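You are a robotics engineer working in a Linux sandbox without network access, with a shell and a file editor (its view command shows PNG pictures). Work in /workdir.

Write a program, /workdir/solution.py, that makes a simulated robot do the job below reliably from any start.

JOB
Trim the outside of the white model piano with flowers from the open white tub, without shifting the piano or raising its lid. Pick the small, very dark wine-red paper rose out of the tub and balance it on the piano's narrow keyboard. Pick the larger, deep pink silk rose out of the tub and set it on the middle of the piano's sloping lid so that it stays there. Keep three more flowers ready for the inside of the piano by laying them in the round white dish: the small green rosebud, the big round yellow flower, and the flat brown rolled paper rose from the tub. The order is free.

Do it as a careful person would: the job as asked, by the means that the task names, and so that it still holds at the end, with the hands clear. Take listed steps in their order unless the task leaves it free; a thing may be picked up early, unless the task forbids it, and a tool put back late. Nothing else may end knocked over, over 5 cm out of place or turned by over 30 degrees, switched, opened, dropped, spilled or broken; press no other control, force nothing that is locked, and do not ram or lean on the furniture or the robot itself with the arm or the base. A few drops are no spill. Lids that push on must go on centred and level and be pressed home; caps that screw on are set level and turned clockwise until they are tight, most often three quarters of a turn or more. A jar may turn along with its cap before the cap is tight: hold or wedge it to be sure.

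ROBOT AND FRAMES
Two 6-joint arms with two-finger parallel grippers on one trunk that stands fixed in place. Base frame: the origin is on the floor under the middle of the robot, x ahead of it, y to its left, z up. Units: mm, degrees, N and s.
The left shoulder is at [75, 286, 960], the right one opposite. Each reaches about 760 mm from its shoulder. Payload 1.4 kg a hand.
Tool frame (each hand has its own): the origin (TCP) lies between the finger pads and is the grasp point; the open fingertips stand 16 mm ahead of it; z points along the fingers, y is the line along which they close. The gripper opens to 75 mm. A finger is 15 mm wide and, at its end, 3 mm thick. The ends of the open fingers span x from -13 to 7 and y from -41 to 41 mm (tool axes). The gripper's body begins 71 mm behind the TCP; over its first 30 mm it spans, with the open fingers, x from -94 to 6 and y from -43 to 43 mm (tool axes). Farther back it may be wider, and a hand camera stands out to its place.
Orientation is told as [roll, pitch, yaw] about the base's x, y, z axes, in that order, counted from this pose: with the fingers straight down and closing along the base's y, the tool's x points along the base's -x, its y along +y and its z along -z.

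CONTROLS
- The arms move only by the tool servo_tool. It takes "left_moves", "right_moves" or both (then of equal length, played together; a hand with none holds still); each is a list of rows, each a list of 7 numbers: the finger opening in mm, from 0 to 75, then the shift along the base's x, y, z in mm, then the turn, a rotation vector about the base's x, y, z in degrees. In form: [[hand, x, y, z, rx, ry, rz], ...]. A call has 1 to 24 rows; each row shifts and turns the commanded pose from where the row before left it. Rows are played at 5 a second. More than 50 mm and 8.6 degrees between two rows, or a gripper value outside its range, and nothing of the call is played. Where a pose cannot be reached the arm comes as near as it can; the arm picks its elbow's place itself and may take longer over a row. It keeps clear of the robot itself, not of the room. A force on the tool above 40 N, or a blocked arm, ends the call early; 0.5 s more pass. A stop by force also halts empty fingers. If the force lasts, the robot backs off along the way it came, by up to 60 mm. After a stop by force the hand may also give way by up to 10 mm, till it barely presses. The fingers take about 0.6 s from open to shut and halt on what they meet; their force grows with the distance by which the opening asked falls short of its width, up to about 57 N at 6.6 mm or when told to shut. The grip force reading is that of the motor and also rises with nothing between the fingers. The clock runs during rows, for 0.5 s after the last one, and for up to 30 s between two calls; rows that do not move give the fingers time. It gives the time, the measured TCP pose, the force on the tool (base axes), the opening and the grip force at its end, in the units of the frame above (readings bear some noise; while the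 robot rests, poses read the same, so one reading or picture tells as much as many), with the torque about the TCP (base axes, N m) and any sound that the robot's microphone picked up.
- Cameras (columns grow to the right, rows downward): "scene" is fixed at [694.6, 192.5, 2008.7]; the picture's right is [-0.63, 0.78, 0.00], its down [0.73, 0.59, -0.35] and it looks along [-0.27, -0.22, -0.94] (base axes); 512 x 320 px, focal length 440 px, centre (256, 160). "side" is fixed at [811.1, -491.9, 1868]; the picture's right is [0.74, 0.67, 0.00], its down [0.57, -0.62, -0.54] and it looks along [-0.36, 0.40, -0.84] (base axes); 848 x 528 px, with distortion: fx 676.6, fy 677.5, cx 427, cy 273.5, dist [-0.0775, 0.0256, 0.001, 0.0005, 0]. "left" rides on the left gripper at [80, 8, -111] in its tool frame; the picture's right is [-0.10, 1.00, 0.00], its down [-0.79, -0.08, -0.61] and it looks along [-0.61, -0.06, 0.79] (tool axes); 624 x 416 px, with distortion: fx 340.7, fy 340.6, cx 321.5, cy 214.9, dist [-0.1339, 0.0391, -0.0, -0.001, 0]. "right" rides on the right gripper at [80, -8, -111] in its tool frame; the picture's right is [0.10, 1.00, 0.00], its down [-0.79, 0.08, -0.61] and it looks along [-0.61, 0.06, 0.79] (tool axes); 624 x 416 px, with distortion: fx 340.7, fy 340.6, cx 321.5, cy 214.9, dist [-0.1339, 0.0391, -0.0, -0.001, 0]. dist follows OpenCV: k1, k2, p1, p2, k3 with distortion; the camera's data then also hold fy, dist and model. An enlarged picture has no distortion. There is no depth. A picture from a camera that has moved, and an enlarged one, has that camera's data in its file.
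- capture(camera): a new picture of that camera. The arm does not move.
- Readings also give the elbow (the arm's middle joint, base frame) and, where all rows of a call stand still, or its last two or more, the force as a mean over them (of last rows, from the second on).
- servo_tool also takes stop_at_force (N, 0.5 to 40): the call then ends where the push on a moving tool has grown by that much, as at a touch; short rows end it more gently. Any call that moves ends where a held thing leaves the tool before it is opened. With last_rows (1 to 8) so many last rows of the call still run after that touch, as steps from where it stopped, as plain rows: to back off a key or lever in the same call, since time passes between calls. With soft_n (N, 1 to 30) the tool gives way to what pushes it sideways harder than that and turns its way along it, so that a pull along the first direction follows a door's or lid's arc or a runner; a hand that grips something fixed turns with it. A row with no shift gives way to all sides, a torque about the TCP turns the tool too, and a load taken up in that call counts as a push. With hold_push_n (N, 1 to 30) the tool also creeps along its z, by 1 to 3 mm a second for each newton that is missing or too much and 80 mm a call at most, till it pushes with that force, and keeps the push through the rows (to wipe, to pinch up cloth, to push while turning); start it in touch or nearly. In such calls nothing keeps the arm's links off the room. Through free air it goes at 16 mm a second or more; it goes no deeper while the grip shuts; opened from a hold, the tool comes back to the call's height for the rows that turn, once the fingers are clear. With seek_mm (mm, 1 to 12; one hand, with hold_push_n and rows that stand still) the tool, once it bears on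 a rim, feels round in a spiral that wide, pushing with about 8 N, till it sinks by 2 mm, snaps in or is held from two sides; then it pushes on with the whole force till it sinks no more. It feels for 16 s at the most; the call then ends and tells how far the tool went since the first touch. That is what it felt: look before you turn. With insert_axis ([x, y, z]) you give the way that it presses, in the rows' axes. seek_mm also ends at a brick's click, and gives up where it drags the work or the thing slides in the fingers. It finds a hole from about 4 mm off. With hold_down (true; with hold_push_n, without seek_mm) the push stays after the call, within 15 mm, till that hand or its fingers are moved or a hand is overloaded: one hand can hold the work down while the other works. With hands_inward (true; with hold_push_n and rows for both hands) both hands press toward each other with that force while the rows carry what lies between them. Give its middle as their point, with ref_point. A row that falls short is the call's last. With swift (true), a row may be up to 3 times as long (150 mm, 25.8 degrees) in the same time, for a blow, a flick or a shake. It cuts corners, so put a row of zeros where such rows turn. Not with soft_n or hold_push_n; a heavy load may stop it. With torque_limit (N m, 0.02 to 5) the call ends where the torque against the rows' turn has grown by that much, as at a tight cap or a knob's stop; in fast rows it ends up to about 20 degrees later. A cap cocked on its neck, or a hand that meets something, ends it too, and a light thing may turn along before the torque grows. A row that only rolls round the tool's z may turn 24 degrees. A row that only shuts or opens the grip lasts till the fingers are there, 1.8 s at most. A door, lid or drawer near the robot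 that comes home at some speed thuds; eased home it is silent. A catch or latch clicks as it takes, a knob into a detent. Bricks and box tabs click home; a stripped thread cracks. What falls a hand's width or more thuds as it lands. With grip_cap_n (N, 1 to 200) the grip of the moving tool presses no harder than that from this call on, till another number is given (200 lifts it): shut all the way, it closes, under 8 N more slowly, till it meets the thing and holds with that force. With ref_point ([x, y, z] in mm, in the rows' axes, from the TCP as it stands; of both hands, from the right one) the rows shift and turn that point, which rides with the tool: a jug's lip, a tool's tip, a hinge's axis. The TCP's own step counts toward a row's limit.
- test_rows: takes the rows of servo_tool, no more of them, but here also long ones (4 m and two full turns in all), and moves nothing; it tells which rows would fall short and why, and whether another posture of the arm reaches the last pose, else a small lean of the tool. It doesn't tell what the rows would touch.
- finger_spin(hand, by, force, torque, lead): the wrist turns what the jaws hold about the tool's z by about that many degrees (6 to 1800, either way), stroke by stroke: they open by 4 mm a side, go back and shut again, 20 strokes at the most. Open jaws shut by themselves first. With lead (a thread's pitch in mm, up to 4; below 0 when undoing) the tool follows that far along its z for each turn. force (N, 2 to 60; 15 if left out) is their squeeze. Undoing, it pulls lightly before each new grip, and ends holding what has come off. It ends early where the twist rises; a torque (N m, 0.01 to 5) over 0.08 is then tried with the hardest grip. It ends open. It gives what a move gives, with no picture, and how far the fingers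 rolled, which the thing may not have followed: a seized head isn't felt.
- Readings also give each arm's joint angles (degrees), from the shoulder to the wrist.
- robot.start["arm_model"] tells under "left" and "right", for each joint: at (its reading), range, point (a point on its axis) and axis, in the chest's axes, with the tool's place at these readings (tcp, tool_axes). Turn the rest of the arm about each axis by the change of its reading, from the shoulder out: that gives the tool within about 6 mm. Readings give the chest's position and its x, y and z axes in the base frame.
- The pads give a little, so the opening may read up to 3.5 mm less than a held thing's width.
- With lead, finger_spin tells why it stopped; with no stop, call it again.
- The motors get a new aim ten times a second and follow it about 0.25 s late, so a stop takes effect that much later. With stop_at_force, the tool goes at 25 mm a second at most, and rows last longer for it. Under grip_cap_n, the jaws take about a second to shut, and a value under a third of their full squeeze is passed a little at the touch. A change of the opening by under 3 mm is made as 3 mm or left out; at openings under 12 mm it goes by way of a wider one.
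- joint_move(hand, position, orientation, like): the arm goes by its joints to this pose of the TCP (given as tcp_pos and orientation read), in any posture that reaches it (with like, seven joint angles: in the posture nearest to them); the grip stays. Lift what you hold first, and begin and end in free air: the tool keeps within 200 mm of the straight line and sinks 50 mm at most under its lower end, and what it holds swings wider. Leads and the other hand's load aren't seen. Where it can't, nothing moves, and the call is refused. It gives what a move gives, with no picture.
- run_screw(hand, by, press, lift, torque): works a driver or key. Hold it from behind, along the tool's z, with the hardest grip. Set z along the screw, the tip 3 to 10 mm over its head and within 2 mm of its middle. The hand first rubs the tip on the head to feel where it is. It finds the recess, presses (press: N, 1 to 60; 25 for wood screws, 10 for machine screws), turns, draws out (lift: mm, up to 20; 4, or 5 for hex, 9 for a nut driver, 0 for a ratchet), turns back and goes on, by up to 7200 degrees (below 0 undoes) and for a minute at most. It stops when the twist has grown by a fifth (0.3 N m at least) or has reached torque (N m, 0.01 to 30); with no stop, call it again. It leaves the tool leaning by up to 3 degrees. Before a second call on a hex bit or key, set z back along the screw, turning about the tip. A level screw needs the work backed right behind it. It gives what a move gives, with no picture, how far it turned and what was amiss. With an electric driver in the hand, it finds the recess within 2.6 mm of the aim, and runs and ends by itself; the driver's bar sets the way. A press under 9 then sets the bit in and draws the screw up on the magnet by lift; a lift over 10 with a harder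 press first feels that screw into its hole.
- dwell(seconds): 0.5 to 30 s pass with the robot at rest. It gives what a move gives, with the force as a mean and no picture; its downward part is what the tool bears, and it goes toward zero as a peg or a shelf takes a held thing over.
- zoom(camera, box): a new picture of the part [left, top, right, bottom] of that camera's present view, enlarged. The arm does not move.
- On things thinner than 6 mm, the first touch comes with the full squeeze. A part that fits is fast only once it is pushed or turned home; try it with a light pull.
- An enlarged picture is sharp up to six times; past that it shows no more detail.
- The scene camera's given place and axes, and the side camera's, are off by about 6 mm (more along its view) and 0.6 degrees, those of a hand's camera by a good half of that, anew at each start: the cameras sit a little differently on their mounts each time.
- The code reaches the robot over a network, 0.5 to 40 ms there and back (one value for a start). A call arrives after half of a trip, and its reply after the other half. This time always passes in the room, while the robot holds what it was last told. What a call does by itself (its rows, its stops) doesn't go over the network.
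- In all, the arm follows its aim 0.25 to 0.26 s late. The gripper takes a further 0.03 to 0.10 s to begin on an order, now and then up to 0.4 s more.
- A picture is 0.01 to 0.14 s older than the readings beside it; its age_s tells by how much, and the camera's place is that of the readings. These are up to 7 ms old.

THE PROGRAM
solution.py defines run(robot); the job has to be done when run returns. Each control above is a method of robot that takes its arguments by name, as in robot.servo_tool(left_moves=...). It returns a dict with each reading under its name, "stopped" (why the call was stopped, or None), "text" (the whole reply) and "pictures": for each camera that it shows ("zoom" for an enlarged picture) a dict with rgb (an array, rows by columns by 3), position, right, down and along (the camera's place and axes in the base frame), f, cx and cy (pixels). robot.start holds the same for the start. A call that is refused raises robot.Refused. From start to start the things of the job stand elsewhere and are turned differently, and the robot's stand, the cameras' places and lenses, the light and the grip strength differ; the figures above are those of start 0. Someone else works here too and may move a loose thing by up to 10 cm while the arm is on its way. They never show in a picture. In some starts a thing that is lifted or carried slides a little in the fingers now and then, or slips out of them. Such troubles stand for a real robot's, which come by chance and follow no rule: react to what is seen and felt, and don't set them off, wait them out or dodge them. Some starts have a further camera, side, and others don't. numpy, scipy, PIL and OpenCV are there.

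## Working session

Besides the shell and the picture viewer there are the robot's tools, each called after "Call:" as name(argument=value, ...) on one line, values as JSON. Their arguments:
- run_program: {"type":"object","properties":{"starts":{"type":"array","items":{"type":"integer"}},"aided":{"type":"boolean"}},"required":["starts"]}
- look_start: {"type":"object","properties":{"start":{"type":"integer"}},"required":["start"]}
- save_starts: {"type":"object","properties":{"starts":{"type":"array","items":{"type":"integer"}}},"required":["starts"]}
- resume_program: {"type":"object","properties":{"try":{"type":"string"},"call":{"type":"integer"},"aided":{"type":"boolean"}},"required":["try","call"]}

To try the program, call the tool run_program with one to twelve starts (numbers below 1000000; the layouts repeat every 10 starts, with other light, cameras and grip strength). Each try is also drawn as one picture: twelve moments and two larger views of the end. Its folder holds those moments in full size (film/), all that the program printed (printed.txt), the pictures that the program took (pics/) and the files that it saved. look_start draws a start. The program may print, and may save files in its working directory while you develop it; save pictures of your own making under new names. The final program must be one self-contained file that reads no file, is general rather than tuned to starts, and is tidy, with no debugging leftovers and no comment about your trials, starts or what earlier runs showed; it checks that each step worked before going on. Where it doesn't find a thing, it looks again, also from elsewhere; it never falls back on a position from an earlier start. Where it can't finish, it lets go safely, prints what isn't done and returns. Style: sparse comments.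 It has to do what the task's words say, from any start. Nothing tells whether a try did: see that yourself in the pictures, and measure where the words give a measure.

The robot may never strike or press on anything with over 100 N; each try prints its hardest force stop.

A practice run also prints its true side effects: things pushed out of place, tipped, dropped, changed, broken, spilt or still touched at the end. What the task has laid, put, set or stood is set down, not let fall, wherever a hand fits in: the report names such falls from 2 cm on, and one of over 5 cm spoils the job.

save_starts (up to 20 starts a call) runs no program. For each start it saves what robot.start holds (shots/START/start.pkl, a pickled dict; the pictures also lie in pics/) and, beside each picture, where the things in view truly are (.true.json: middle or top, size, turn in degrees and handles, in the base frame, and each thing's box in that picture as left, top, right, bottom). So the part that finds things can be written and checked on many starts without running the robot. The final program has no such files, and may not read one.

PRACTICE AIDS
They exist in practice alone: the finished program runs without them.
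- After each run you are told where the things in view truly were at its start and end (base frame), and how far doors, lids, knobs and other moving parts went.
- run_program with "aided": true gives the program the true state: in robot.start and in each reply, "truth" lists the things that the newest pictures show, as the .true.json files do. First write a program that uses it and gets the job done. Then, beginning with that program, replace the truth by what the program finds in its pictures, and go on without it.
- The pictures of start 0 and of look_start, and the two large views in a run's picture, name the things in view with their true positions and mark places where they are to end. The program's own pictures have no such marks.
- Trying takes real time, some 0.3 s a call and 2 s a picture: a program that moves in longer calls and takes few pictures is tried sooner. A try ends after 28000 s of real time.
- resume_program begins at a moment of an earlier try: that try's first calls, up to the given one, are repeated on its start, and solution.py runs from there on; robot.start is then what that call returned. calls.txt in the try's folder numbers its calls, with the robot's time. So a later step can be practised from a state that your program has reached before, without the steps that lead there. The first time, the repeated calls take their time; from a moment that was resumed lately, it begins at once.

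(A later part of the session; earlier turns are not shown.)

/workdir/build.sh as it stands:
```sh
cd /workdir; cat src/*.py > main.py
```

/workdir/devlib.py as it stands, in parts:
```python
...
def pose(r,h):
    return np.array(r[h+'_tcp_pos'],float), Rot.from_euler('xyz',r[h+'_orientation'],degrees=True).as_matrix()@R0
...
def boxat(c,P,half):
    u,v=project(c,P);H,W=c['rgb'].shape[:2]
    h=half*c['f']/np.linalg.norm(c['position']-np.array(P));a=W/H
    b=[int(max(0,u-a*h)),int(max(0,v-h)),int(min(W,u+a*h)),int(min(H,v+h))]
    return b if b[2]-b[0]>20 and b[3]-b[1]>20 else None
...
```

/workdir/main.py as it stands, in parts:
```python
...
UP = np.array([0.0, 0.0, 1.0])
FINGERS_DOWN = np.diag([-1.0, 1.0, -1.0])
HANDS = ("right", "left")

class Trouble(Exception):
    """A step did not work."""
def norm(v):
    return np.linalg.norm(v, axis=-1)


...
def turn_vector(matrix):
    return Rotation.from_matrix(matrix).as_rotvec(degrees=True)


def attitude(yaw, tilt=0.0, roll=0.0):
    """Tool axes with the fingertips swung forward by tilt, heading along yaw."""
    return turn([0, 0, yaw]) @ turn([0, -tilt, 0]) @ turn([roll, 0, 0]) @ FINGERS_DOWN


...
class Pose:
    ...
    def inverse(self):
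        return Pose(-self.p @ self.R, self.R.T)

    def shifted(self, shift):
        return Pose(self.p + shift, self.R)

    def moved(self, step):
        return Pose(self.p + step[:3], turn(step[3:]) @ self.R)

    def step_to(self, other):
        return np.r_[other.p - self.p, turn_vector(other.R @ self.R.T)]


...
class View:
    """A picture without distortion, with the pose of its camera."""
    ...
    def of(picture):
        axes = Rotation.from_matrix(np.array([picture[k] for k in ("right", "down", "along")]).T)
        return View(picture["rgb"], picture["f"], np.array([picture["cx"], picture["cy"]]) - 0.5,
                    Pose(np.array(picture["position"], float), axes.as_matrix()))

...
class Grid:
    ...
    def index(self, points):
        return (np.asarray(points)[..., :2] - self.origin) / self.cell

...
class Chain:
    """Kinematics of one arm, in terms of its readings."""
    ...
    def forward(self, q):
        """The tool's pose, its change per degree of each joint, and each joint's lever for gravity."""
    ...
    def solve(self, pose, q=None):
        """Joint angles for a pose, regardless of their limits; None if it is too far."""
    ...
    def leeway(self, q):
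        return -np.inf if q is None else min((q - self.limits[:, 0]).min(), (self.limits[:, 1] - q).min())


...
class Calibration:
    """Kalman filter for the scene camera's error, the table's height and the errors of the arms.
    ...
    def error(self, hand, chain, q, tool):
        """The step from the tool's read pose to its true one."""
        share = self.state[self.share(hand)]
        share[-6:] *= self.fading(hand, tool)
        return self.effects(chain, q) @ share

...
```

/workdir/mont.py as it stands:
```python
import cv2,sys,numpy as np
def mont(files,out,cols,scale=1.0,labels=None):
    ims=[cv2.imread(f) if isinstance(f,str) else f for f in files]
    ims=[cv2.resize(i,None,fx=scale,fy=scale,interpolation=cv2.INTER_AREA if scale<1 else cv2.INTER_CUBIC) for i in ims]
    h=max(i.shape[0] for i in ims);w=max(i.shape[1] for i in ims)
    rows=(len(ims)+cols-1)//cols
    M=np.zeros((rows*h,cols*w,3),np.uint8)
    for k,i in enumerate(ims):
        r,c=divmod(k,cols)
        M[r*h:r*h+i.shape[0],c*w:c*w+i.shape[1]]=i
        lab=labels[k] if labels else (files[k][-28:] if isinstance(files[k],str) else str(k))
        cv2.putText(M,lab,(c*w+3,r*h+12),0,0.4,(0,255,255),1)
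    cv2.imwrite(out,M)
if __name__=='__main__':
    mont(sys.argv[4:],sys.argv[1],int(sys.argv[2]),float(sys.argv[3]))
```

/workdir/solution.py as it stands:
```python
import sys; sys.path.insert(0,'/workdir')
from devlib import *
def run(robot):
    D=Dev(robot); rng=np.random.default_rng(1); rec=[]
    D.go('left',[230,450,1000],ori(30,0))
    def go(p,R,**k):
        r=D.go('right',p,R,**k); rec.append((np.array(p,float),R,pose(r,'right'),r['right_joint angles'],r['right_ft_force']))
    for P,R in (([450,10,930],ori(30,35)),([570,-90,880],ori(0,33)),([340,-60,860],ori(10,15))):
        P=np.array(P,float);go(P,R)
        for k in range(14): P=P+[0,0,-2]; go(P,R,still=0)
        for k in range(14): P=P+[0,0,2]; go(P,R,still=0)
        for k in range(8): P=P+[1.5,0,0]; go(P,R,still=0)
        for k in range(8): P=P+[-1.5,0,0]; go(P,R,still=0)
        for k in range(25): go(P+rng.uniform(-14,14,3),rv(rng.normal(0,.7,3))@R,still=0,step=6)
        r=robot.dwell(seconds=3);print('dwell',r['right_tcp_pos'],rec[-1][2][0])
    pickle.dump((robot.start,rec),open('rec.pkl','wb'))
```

View /workdir/v/a.png

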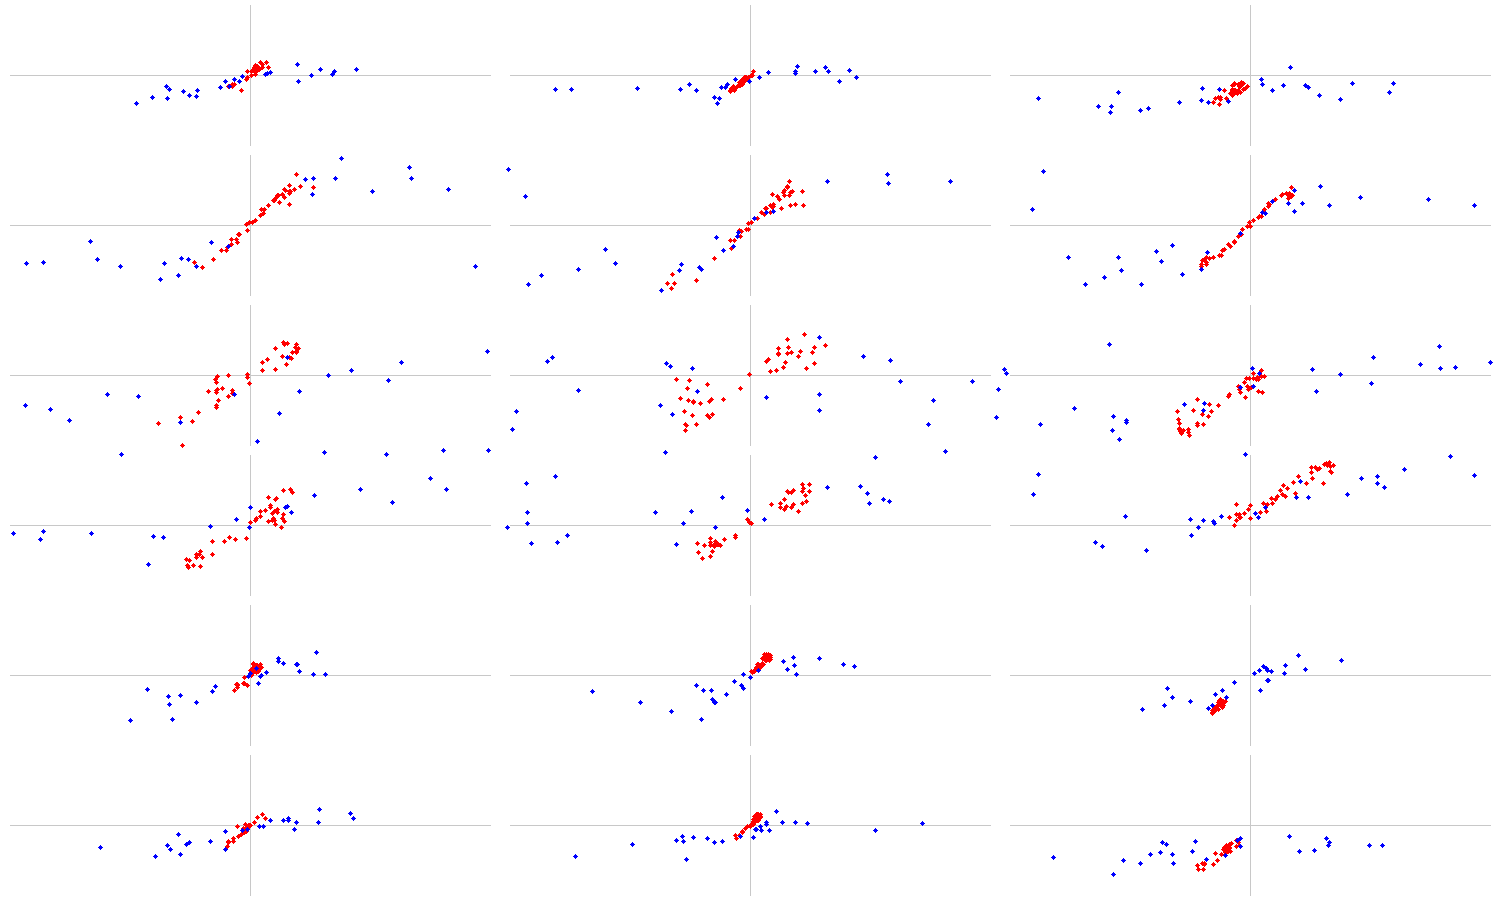

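```bash
cd /workdir && cat runs/004_start2/solution.py && python off.py runs/004_start2 | head -40; python - <<'E'
import pickle,numpy as np
s=pickle.load(open('/workdir/shots/0/start.pkl','rb'))
print(s.keys()); print(s['arm_model']['right']['range']); print(s['pictures']['right'].keys())
E
```

```text
import sys; sys.path.insert(0,'/workdir')
from devlib import *
def run(robot):
    D=Dev(robot)
    sc=mapshots(D)
    sd=D.shot('side',tag='cal')
    for P,hf in (([483,47,821],70),([570,100,860],110),([530,-100,790],100),([334,-121,770],70),([370,20,770],70)):
        D.shot('scene',boxat(sc,P,hf),tag='obj'); D.shot('side',boxat(sd,P,hf),tag='obj')
    def at(h,p,yaw,t,roll=0,P=None,hf=60):
        R=ori(yaw,t,roll)
        if D.arm[h].ik(np.array(p,float),R,margin=3)[1]>1: print('skip',p,yaw,t); return
        D.go(h,p,R); c=D.shot(h,tag='cal')
        if P is not None and boxat(c,P,hf): D.shot(h,boxat(c,P,hf),tag='obj')
    K=[483,47,825]
    at('right',[330,-121,900],0,10)
    for op in (75,50,25,10,0,75):
        D.go('right',[330,-121,830],ori(0,0),op=op,still=4); D.shot('right',tag='cal'); D.shot('right',[208,120,416,259],tag='tips')
    S=sd['position']; v=S-np.array([330,-200,950.]); v/=np.linalg.norm(v)
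    print(v)
    az=np.degrees(np.arctan2(v[1],v[0]))+90; el=np.degrees(np.arcsin(v[2]))
    for op,yaw,roll in((30,az,-el),(30,az,0),(30,az-60,0)):
        D.go('right',[330,-121,860],ori(yaw,0,roll),op=op,still=4); D.shot('right',tag='cal'); D.shot('side',boxat(sd,[340,-121,910],110),tag='grip');D.shot('side',boxat(sd,[330,-121,865],45),tag='grip')
    D.op['right']=75
    at('right',[350,-60,900],20,10)
    at('right',[410,5,870],30,25,P=K)
    at('right',[430,20,920],30,15,P=K)
    at('right',[440,-20,930],60,25,P=K)
    at('right',[480,45,960],30,30,P=K)
    D.go('right',[250,-400,1000],ori(-20,0))
    at('left',[400,200,960],0,0)
    at('left',[470,130,950],-30,15,P=K)
    at('left',[483,47,950],30,15,P=K)
    at('left',[500,60,930],30,15,P=K)
    at('left',[500,100,1020],0,15,P=[570,100,870],hf=110)
    at('left',[540,120,1000],0,25,P=[570,100,870],hf=110)
    at('left',[420,120,900],-30,25,P=K)
    D.save()
28 right True 56 innov [-3.91  3.37  2.13 -0.44  2.5  -2.98] room [-7.47  0.1   0.29  0.27  0.08  0.01  2.63] 1.15
29 right True 66 innov [-0.17  0.45  3.75 -0.09 -0.13 -0.02] room [-10.07  -0.56  -0.05   0.22  -0.05  -0.23   7.29] 1.04
31 right True 63 innov [-0.07  0.21 -0.33 -0.03 -0.03 -0.09] room [-11.    -0.74   0.79   0.26  -0.14  -0.28   6.66] 1.05
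33 right True 72 innov [ 0.25  0.06  0.18  0.   -0.07  0.  ] room [-12.    -1.99  -0.19   0.31  -0.2   -0.25   7.25] 1.05
35 right True 74 innov [ 0.07 -0.18 -0.01 -0.   -0.02 -0.06] room [-12.13  -2.34  -0.04   0.34  -0.2   -0.24   7.23] 1.03
37 right True 76 innov [-0.08  0.29 -0.1   0.01 -0.03  0.01] room [-12.52  -2.77  -0.42   0.36  -0.23  -0.26   7.35] 1.02
39 right True 66 innov [-0.08 -0.17 -0.14  0.02  0.02 -0.07] room [-13.04  -2.63  -0.7    0.35  -0.27  -0.27   7.3 ] 1.01
41 right True 33 innov [ 0.5   1.13 -3.95 -0.02  0.04 -0.27] room [-13.13  -1.02  -0.7    0.38  -0.24  -0.14   5.77] 0.96
44 right True 62 innov [-0.62  1.69 -0.47 -0.17  0.33  0.02] room [-12.54   1.85   8.45   0.34  -0.31  -0.3    1.7 ] 1.05
47 right True 56 innov [ 0.54 -0.51 -1.12 -0.19 -0.25  0.11] room [-12.32   2.93  10.18   0.32  -0.32  -0.29   0.28] 1.03
50 right True 76 innov [-0.33  0.16  1.43 -0.06  0.04 -0.15] room [-12.29   2.72   9.9    0.31  -0.31  -0.27   1.35] 1.04
51 right True 55 innov [ 0.31 -0.3   0.21  0.03  0.04  0.1 ] room [-12.55   2.45   8.04   0.29  -0.3   -0.3    2.16] 0.99
53 right True 49 innov [-1.81  2.46  0.68 -0.22  0.04  0.01] room [-12.64   1.09   4.73   0.34  -0.28  -0.46   3.03] 1.01
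55 right True 48 innov [-1.57  0.79  0.31 -0.09  0.25  0.04] room [-12.82   1.62   7.78   0.34  -0.29  -0.53   1.96] 1.01
57 right True 18 innov [ 1.29 -0.76 -0.1  -0.03 -0.19 -0.03] room [-12.98   1.19   7.26   0.33  -0.29  -0.43   1.61] 0.98
59 left True 115 innov [-4.32  0.21  0.79  0.19  0.24  1.12] room [-8.26 -0.97  7.77  0.32 -0.28 -1.01  2.63] 1.17
60 left True 68 innov [ 0.07 -0.9  -1.54  0.08  0.28 -0.03] room [-7.96 -0.82  6.76  0.3  -0.27 -1.    2.14] 1.04
62 left True 23 innov [-1.06 -2.19 -0.22 -0.28 -0.01 -0.24] room [-7.85 -1.57  5.89  0.28 -0.27 -0.92  3.  ] 0.97
64 left True 71 innov [0.53 0.09 0.55 0.18 0.1  0.1 ] room [-7.96 -1.56  6.28  0.29 -0.25 -0.89  3.66] 1.0
room [-7.96 -1.56  6.28  0.29 -0.25 -0.89  3.66] [2.12 2.24 2.51 0.11 0.11 0.21 1.89]
28 right True 52 innov [ 0.29 -0.95  0.31  0.06 -0.02 -0.14] room [-7.96 -1.56  6.28  0.29 -0.25 -0.89  3.66] 0.17
29 right True 71 innov [ 0.38  0.57 -0.18 -0.02 -0.08  0.18] room [-7.96 -1.56  6.28  0.29 -0.25 -0.89  3.66] 0.18
31 right True 69 innov [-0.3   0.02  0.04 -0.03  0.01 -0.02] room [-7.96 -1.56  6.28  0.29 -0.25 -0.89  3.66] 0.18
33 right True 72 innov [ 0.36 -0.02 -0.06  0.   -0.05  0.01] room [-7.96 -1.56  6.28  0.29 -0.25 -0.89  3.66] 0.18
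35 right True 73 innov [ 0.13 -0.27 -0.03  0.01 -0.01 -0.07] room [-7.96 -1.56  6.28  0.29 -0.25 -0.89  3.66] 0.17
37 right True 76 innov [-0.08  0.27 -0.08  0.01 -0.01  0.04] room [-7.96 -1.56  6.28  0.29 -0.25 -0.89  3.66] 0.18
39 right True 68 innov [-0.21 -0.15 -0.01  0.01  0.02 -0.07] room [-7.96 -1.56  6.28  0.29 -0.25 -0.89  3.66] 0.18
41 right True 33 innov [ 0.95 -0.47 -1.12 -0.    0.06 -0.25] room [-7.96 -1.56  6.28  0.29 -0.25 -0.89  3.66] 0.13
44 right True 60 innov [-1.15  1.5   0.29  0.02  0.06  0.18] room [-7.96 -1.56  6.28  0.29 -0.25 -0.89  3.66] 0.22
47 right True 60 innov [ 0.24 -1.2  -0.44 -0.13 -0.11  0.11] room [-7.96 -1.56  6.28  0.29 -0.25 -0.89  3.66] 0.18
50 right True 76 innov [ 0.09  0.03  0.47 -0.05  0.02 -0.21] room [-7.96 -1.56  6.28  0.29 -0.25 -0.89  3.66] 0.2
51 right True 54 innov [ 0.57 -0.24  0.14 -0.   -0.02 -0.  ] room [-7.96 -1.56  6.28  0.29 -0.25 -0.89  3.66] 0.15
53 right True 50 innov [-1.25  2.12  0.36 -0.22 -0.02  0.16] room [-7.96 -1.56  6.28  0.29 -0.25 -0.89  3.66] 0.18
55 right True 51 innov [-1.38  1.16 -0.   -0.02  0.21  0.1 ] room [-7.96 -1.56  6.28  0.29 -0.25 -0.89  3.66] 0.17
57 right True 22 innov [ 1.18 -0.37  0.07 -0.02 -0.13 -0.15] room [-7.96 -1.56  6.28  0.29 -0.25 -0.89  3.66] 0.15
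59 left True 115 innov [-0.81  0.82  0.25 -0.04 -0.1   0.05] room [-7.96 -1.56  6.28  0.29 -0.25 -0.89  3.66] 0.21
60 left True 70 innov [-0.07 -0.03 -0.18  0.05 -0.05  0.05] room [-7.96 -1.56  6.28  0.29 -0.25 -0.89  3.66] 0.19
62 left True 28 innov [-0.57 -0.58 -0.29 -0.06  0.03 -0.33] room [-7.96 -1.56  6.28  0.29 -0.25 -0.89  3.66] 0.13
64 left True 72 innov [ 0.52 -0.24  0.02  0.1   0.05  0.12] room [-7.96 -1.56  6.28  0.29 -0.25 -0.89  3.66] 0.15
dict_keys(['stopped', 'text', 'clock', 'left_tcp_pos', 'left_orientation', 'left_ft_force', 'left_moment', 'left_opening', 'left_gripper_force', 'left_joint angles', 'left_elbow', 'right_tcp_pos', 'right_orientation', 'right_ft_force', 'right_moment', 'right_opening', 'right_gripper_force', 'right_joint angles', 'right_elbow', 'chest position', 'chest axes', 'pictures', 'arm_model'])
[[-148.0, 173.0], [-88.0, 118.0], [0.0, 0.0], [2.0, 175.0], [-88.0, 88.0], [2.0, 178.0], [-118.0, 118.0]]
dict_keys(['position', 'right', 'down', 'along', 'f', 'cx', 'cy', 'fy', 'dist', 'model', 'age_s', 'rgb'])
```

```bash
cd /workdir && python mont.py v/a.png 3 0.8 shots/{0,1,2}/pics/000_right.png shots/{3,4,5}/pics/000_left.png
```

```text
(no output)
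```

View /workdir/v/a.png

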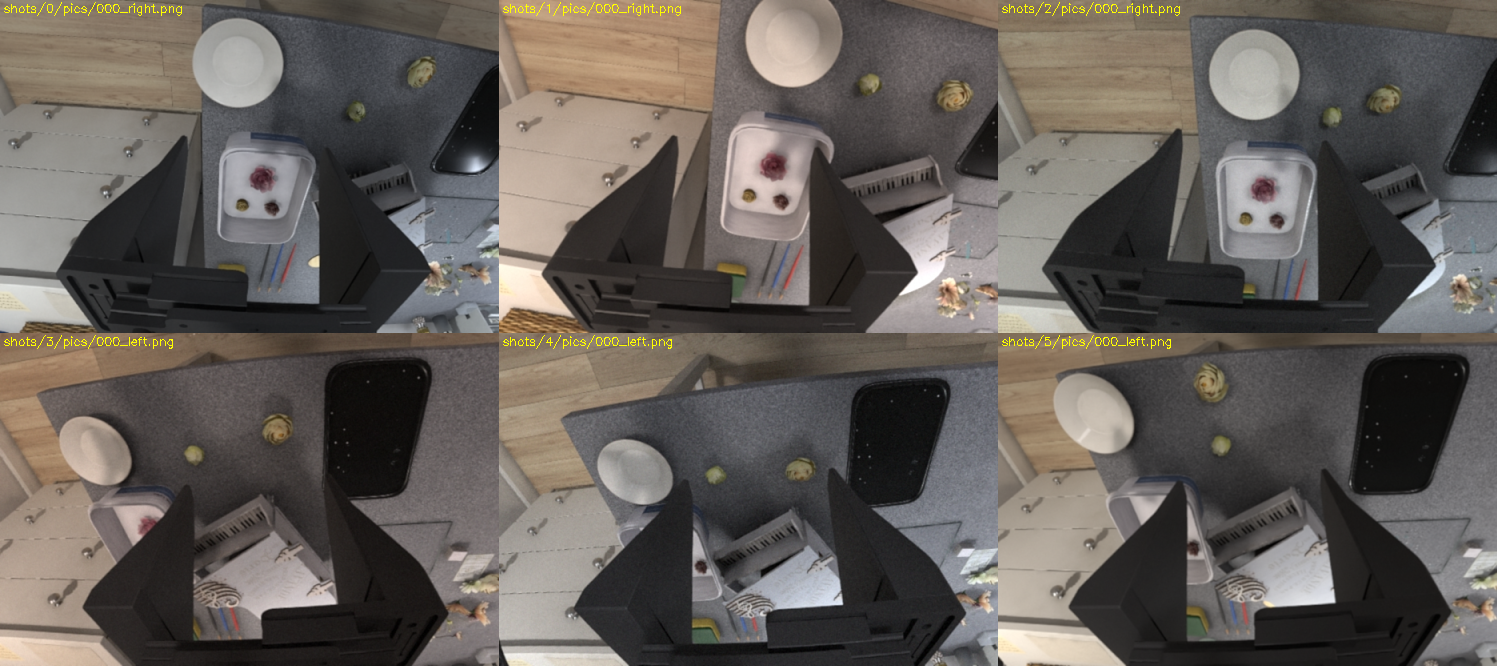

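```bash
cd /workdir && df -h . | tail -1; du -sh runs/*; ls runs/004_start2/pics | head -12; ls runs/004_start2/pics | wc -l; head -20 runs/004_start2/calls.txt | cut -c1-200; cat runs/004_start2/pics/$(ls runs/004_start2/pics | grep json | sed -n 5p) | head -c 900; python - <<'E'
import pickle,numpy as np
np.set_printoptions(suppress=True,precision=3,linewidth=150)
from main import *
from devlib import pose
D=pickle.load(open('/workdir/runs/004_start2/log.pkl','rb'))
for e in D['log']:
    if e['cam']=='right':
        v=View.of(e['pic']);t=Pose(*pose(e['r'],'right'));m=t.inverse()@v.pose
        print(e['box'],m.p,turn_vector(m.R),round(v.f),v.centre,v.size)
E
```

```text
/dev/vda        252G  1.8G   80G   3% /
18M	runs/002_start0
132M	runs/003_start0
84M	runs/004_start2
9.5M	runs/005_start3
000_left.json
000_left.png
000_right.json
000_right.png
000_scene.json
000_scene.png
000_side.json
000_side.png
004_scene.json
004_scene.png
005_zoom.json
005_zoom.png
140
1 3.2 s servo_tool
2 6.5 s servo_tool
3 6.5 s capture
4 6.6 s zoom
5 6.6 s zoom
6 6.7 s zoom
7 6.7 s zoom
8 6.8 s zoom
9 6.8 s zoom
10 6.9 s zoom
11 6.9 s zoom
12 7.0 s zoom
13 7.0 s zoom
14 7.0 s zoom
15 7.1 s zoom
16 7.1 s zoom
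17 7.2 s zoom
18 7.2 s zoom
19 7.2 s zoom
20 7.3 s capture
{"position": [263.2, 49.8, 1715.5], "right": [-0.3796, -0.9252, 0.0], "down": [-0.9069, 0.3721, -0.1975], "along": [0.1828, -0.075, -0.9803], "f": 351.9, "cx": 256.0, "cy": 160.0, "age_s": 0.076}None [  79.8    -10.246 -112.193] [-30.575 -27.683  81.016] 341 [321.  214.4] [624 416]
None [  80.593  -10.12  -112.098] [-30.526 -27.819  81.043] 341 [321.  214.4] [624 416]
[208, 120, 416, 259] [  80.593  -10.12  -112.098] [-30.526 -27.819  81.043] 992 [340.1 282.7] [624 414]
None [  80.167  -10.066 -111.949] [-30.535 -27.767  81.002] 341 [321.  214.4] [624 416]
[208, 120, 416, 259] [  80.167  -10.066 -111.949] [-30.535 -27.768  81.004] 992 [340.1 282.7] [624 414]
None [  80.371  -10.169 -112.189] [-30.539 -27.703  81.043] 341 [321.  214.4] [624 416]
[208, 120, 416, 259] [  80.371  -10.169 -112.189] [-30.539 -27.703  81.043] 992 [340.1 282.7] [624 414]
None [  80.488  -10.028 -112.09 ] [-30.562 -27.781  81.052] 341 [321.  214.4] [624 416]
[208, 120, 416, 259] [  80.488  -10.028 -112.09 ] [-30.562 -27.781  81.052] 992 [340.1 282.7] [624 414]
None [  80.367  -10.168 -112.248] [-30.565 -27.664  81.009] 341 [321.  214.4] [624 416]
[208, 120, 416, 259] [  80.367  -10.168 -112.248] [-30.565 -27.664  81.009] 992 [340.1 282.7] [624 414]
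None [  79.788  -10.326 -111.987] [-30.537 -27.689  81.002] 341 [321.  214.4] [624 416]
[208, 120, 416, 259] [  79.788  -10.326 -111.987] [-30.537 -27.689  81.002] 992 [340.1 282.7] [624 414]
None [  81.301  -10.323 -110.041] [-30.55  -27.83   81.022] 341 [321.  214.4] [624 416]
None [  81.067  -10.057 -111.838] [-30.509 -27.729  81.04 ] 341 [321.  214.4] [624 416]
None [  78.967   -9.864 -112.043] [-30.539 -27.821  81.041] 341 [321.  214.4] [624 416]
None [  80.825  -10.154 -112.037] [-30.598 -27.752  81.002] 341 [321.  214.4] [624 416]
None [  80.769   -9.991 -112.218] [-30.586 -27.675  80.992] 341 [321.  214.4] [624 416]
[189, 120, 446, 292] [  80.769   -9.991 -112.218] [-30.586 -27.675  80.992] 797 [321.  228.1] [624 414]
None [  81.007   -9.974 -112.097] [-30.528 -27.723  81.053] 341 [321.  214.4] [624 416]
[192, 64, 437, 228] [  81.007   -9.974 -112.097] [-30.525 -27.723  81.057] 823 [329. 381.] [624 414]
None [  81.512   -9.494 -112.747] [-30.611 -27.641  81.02 ] 341 [321.  214.4] [624 416]
[197, 62, 432, 219] [  81.512   -9.494 -112.747] [-30.611 -27.641  81.02 ] 860 [329.8 402.7] [624 414]
None [  80.684  -10.04  -112.531] [-30.578 -27.7    81.039] 341 [321.  214.4] [624 416]
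[208, 0, 469, 71] [  80.684  -10.04  -112.531] [-30.578 -27.7    81.039] 758 [268.6 539.8] [624 414]
```

```bash
cd /workdir && grep -B1 dwell runs/005_start3/printed.txt | cut -c1-200; cat > src/40_arm.py <<'E'
def between(start, end, stride=25.0):
    """Poses on the straight way, at most stride apart."""
    step = start.step_to(end)
    count = int(np.ceil(max(norm(step[:3]) / stride, norm(step[3:]) / 4.5, 1)))
    return [start.moved(step * (k + 1) / count) for k in range(count)]


class Arm:
    """One arm, moved in true poses: its readings are corrected and its commands lead the friction."""
    FRICTION = np.array([0.2, 0.72, 0.5, 0.48, 0.32, 0.2])

    def __init__(self, robot, hand, calibration):
        self.robot, self.hand, self.calibration = robot, hand, calibration
        self.chain = Chain(robot.start, hand)
        self.q, self.opening, self.heading = self.chain.rest, FULL_OPENING, np.zeros(6)
        self.lead = np.outer([-1, 1], self.FRICTION)
        self.note(robot.start)
        self.command = self.read
        self.mount = self.told_mount = self.read.inverse() @ View.of(robot.start["pictures"][hand]).pose

    def note(self, reply):
        axes = Rotation.from_euler("xyz", reply[self.hand + "_orientation"], degrees=True).as_matrix()
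        self.note_pose(Pose(np.array(reply[self.hand + "_tcp_pos"], float), axes @ FINGERS_DOWN))
        self.width = reply[self.hand + "_opening"]

    def note_pose(self, read):
        self.read, self.q = read, self.chain.solve(read, self.q)

    @property
    def pose(self):
        return self.read.moved(self.calibration.error(self.hand, self.chain, self.q, self.read))

    def joints(self, pose, q=None):
        """The joint readings at which the tool truly has this pose; None if it is too far."""
        q, read = self.q if q is None else q, pose
        for _ in range(2):
            read = pose.moved(-self.calibration.error(self.hand, self.chain, q, read))
            q = self.chain.solve(read, q)
            if q is None:
                break
        return q

    def reaches(self, pose, leeway=3.0):
        return self.chain.leeway(self.joints(pose)) > leeway

    def play(self, rows, **options):
        for first in range(0, len(rows), 24):
            reply = self.robot.servo_tool(**{self.hand + "_moves": rows[first:first + 24]}, **options)
            self.note(reply)
            if reply["stopped"] or any("out of reach" in key for key in reply):
                self.command = self.read
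                raise Trouble(f"the {self.hand} arm was stopped: {reply['stopped'] or 'out of reach'}")

    def follow(self, poses):
        q, command, rows, heading = self.q, self.command, [], self.heading
        for pose in poses:
            goal = self.joints(pose, q)
            if self.chain.leeway(goal) < 0:
                raise Trouble(f"the {self.hand} arm cannot reach {pose.p.round()}")
            heading = np.clip((goal - q) / 0.08, -1, 1)
            aim = goal + self.lead.mean(0) + heading * (self.lead[1] - self.lead[0]) / 2
            aim = self.chain.forward(np.clip(aim, *(self.chain.limits + [0.3, -0.3]).T))[0]
            rows.append([float(self.opening), *command.step_to(aim).tolist()])
            q, command = goal, aim
        self.command, self.heading = command, heading
        self.play(rows + [[float(self.opening)] + [0.0] * 6] * 2)
        pushed = np.abs(heading) == 1
        side = (heading[pushed] > 0).astype(int)
        self.lead[side, pushed] += 0.6 * np.clip(q - self.q, -0.5, 0.5)[pushed]
        self.lead = np.clip(self.lead, np.outer([-1, 1], self.FRICTION) - 1, np.outer([-1, 1], self.FRICTION) + 1)

    def go(self, *poses, stride=25.0):
        self.follow([step for a, b in zip((self.pose, *poses), poses) for step in between(a, b, stride)])

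    def settle(self, pose, within=0.8, tries=8):
        for _ in range(tries):
            if norm(self.pose.p - pose.p) < within:
                break
            self.go(pose, stride=4.0)

    def set_opening(self, opening, **options):
        self.opening = opening
        self.play([[float(opening)] + [0.0] * 6] * 3, **options)

    def picture(self, box=None):
        """A picture of the hand's camera, with the camera's pose in the tool's frame."""
        view = zoom(self.robot, self.hand, box)
        self.note_pose(view.pose @ self.told_mount.inverse())
        return replace(view, pose=self.mount)


def zoom(robot, camera, box=None):
    if box is None:
        box = [0, 0, *robot.start["pictures"][camera]["rgb"].shape[1::-1]]
    return View.of(robot.zoom(camera=camera, box=[int(b) for b in box])["pictures"]["zoom"])


E
sed -i 's/^HANDS = ("right", "left")/HANDS = ("right", "left")\nFULL_OPENING = 75.0/' src/10_base.py
sh build.sh
cat > solution.py <<'E'
import sys; sys.path.insert(0,'/workdir')
import pickle
from main import *
from devlib import boxat
np.set_printoptions(suppress=True,precision=1,linewidth=150)
def run(robot):
    C=Calibration(760.);A={h:Arm(robot,h,C) for h in HANDS};log=[]
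    def P(p,y=0,t=0,r=0): return Pose(np.array(p,float),attitude(y,t,r))
    A['left'].go(P([230,450,1000],30));A['right'].go(P([200,-450,1000],-30))
    sc=robot.capture(camera='scene')['pictures']['scene'];log.append(('scene',View.of(sc)))
    for x in (300,450,600,750):
        for y in (-130,20,170,320):
            b=boxat(sc,[x,y,760],105)
            if b: log.append(('tile',zoom(robot,'scene',b)))
    errs=[];creep=[]
    def at(h,pose,tag='cal'):
        a=A[h]
        if not a.reaches(pose): print('skip',h,pose.p);return
        a.go(pose);errs.append(a.pose.p-pose.p);r=a.read
        v=a.picture();creep.append(a.read.p-r.p);log.append((tag,h,a.q,a.read,v))
    for p in (P([350,-50,960],0,0),P([440,-60,950],25,10,10),P([340,60,930],40,0,-10),P([520,-60,960],-10,30),P([400,20,930],30,30),P([380,-100,900],-15,15)): at('right',p)
    a=A['right'];rng=np.random.default_rng(0);its=[]
    for k in range(8):
        g=P(np.array([400,-60,900])+rng.uniform(-20,20,3),20,30);a.go(g.shifted(UP*15));e=[]
        for i in range(6):
            a.go(g,stride=4);e.append(norm(a.pose.p-g.p))
        print(np.array(e))
    a.go(P([300,-200,1000]),P([200,-450,1000],-30))
    for p in (P([380,200,960],0,0),P([470,130,960],-30,10,10),P([350,60,940],-40,0,-10),P([540,160,1000],10,25),P([440,30,940],0,25),P([400,160,900],15,15)): at('left',p)
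    print('err',np.abs(errs).mean(0),np.abs(errs).max(0),'creep',np.abs(creep).mean(0),np.abs(creep).max(0))
    pickle.dump((robot.start,log),open('log.pkl','wb'))
E
```

```text
go right [458.   4. 938.] err [-2.  -0.1  2.9] [ 0.7 -0.8  0.1] F [-7.7, -6.2, -2.9] op 75.1 0.1 None []
dwell [456.3, 4.1, 940.6] [456.    4.2 940.4]
--
go right [561. -96. 881.] err [-2.8  2.2 -8.9] [-0.6  0.7  0. ] F [6.0, 3.1, -0.1] op 75.1 0.0 None []
dwell [557.7, -94.0, 872.5] [557.9 -94.  872.5]
--
go right [332. -69. 872.] err [-0.5  3.8 -3.8] [-0.2 -0.5 -0.1] F [2.0, 2.5, -0.9] op 75.1 0.0 None []
dwell [331.7, -65.7, 867.7] [331.7 -65.5 867.8]
```

Call:
run_program(starts=[1], aided=true)

```text
start 1: the program ran to its end; ended at 116 s after 95 calls; force stops 0; side effects: none; picture: runs/006_start1/film.png
truly, at the start (base frame, mm): wine-red paper rose middle [534.0, -74.0, 775.0], turned -90.0 degrees; piano keyboard top [433.0, 47.0, 821.0], turned -60.0 degrees; pink silk rose middle [460.0, -100.0, 778.0], turned -90.0 degrees; piano lid top top [542.0, 135.0, 873.0], turned -60.0 degrees; green rosebud middle [316.0, -2.0, 773.0], turned 45.0 degrees; trinket dish middle [280.0, -111.0, 772.0], turned -118.0 degrees; yellow ranunculus middle [304.0, 116.0, 775.0], turned 32.0 degrees; rolled paper rose middle [534.0, -127.0, 771.0], turned -90.0 degrees; tall support block middle [470.0, 68.0, 853.0], turned -60.0 degrees; flower tub middle [480.0, -100.0, 789.0], turned -90.0 degrees; piano lid middle [514.0, 113.0, 873.0], turned to 11.9 degrees (shut 12.0, open 96.0); black tub lid middle [330.0, 260.0, 762.0], turned -90.0 degrees; model piano middle [520.0, 100.0, 808.0], turned -60.0 degrees; tall support block middle [575.0, 129.0, 853.0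], turned -60.0 degrees
truly, at the end (base frame, mm): wine-red paper rose middle [534.0, -74.0, 775.0], turned -90.0 degrees; piano keyboard top [433.0, 47.0, 821.0], turned -60.0 degrees; pink silk rose middle [460.0, -100.0, 778.0], turned -90.0 degrees; piano lid top top [542.0, 135.0, 873.0], turned -60.0 degrees; green rosebud middle [316.0, -2.0, 773.0], turned 45.0 degrees; trinket dish middle [280.0, -111.0, 772.0], turned -118.0 degrees; yellow ranunculus middle [304.0, 116.0, 775.0], turned 32.0 degrees; rolled paper rose middle [534.0, -127.0, 771.0], turned -90.0 degrees; tall support block middle [470.0, 68.0, 853.0], turned -60.0 degrees; piano lid middle [514.0, 113.0, 873.0], turned to 11.9 degrees (shut 12.0, open 96.0); model piano middle [520.0, 100.0, 808.0], turned -60.0 degrees; black tub lid middle [330.0, 260.0, 762.0], turned -90.0 degrees; tall support block middle [575.0, 129.0, 853.0], turned -60.0 degrees; glass mixing mat middle [563.0, 318.0, 762.0], turned -90.0 degrees; flower tub middle [480.0, -100.0, 789.0], turned -90.0 degrees; large wooden heart middle [709.0, 90.0, 761.0], turned -85.0 degrees
truly, parts that move: piano lid turns from 12 (shut) to 96 (open) degrees: 11.9 at the start, 11.9 to 11.9 on the way, 11.9 at the end
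skip right [340.  60. 930.]
[0.9 0.7 1.6 0.6 1.4 0.9]
[0.7 0.3 0.1 0.6 1.  1.4]
[0.9 0.7 0.4 0.3 0.4 0.9]
[0.8 1.2 0.7 0.9 0.7 1.2]
[1.  1.7 1.5 0.4 1.3 1.2]
[0.8 1.2 1.5 0.9 0.5 1.1]
[1.3 1.6 1.5 2.  1.  0.6]
[1.6 1.  0.3 0.4 0.8 0.6]
err [0.8 0.6 0.6] [2.3 1.8 1.8] creep [0.2 0.2 0.3] [0.9 0.7 0.6]
```

```bash
cd /workdir && python - <<'E'
s=open('solution.py').read()
i=s.index("    a=A['right'];rng");j=s.index("    a.go(P([300,-200")
s=s[:i]+"    a=A['right']\n"+s[j:]
s=s.replace("P([340,60,930],40,0,-10)","P([360,30,940],40,10,-10)")
open('solution.py','w').write(s)
E
```

```text
(no output)
```

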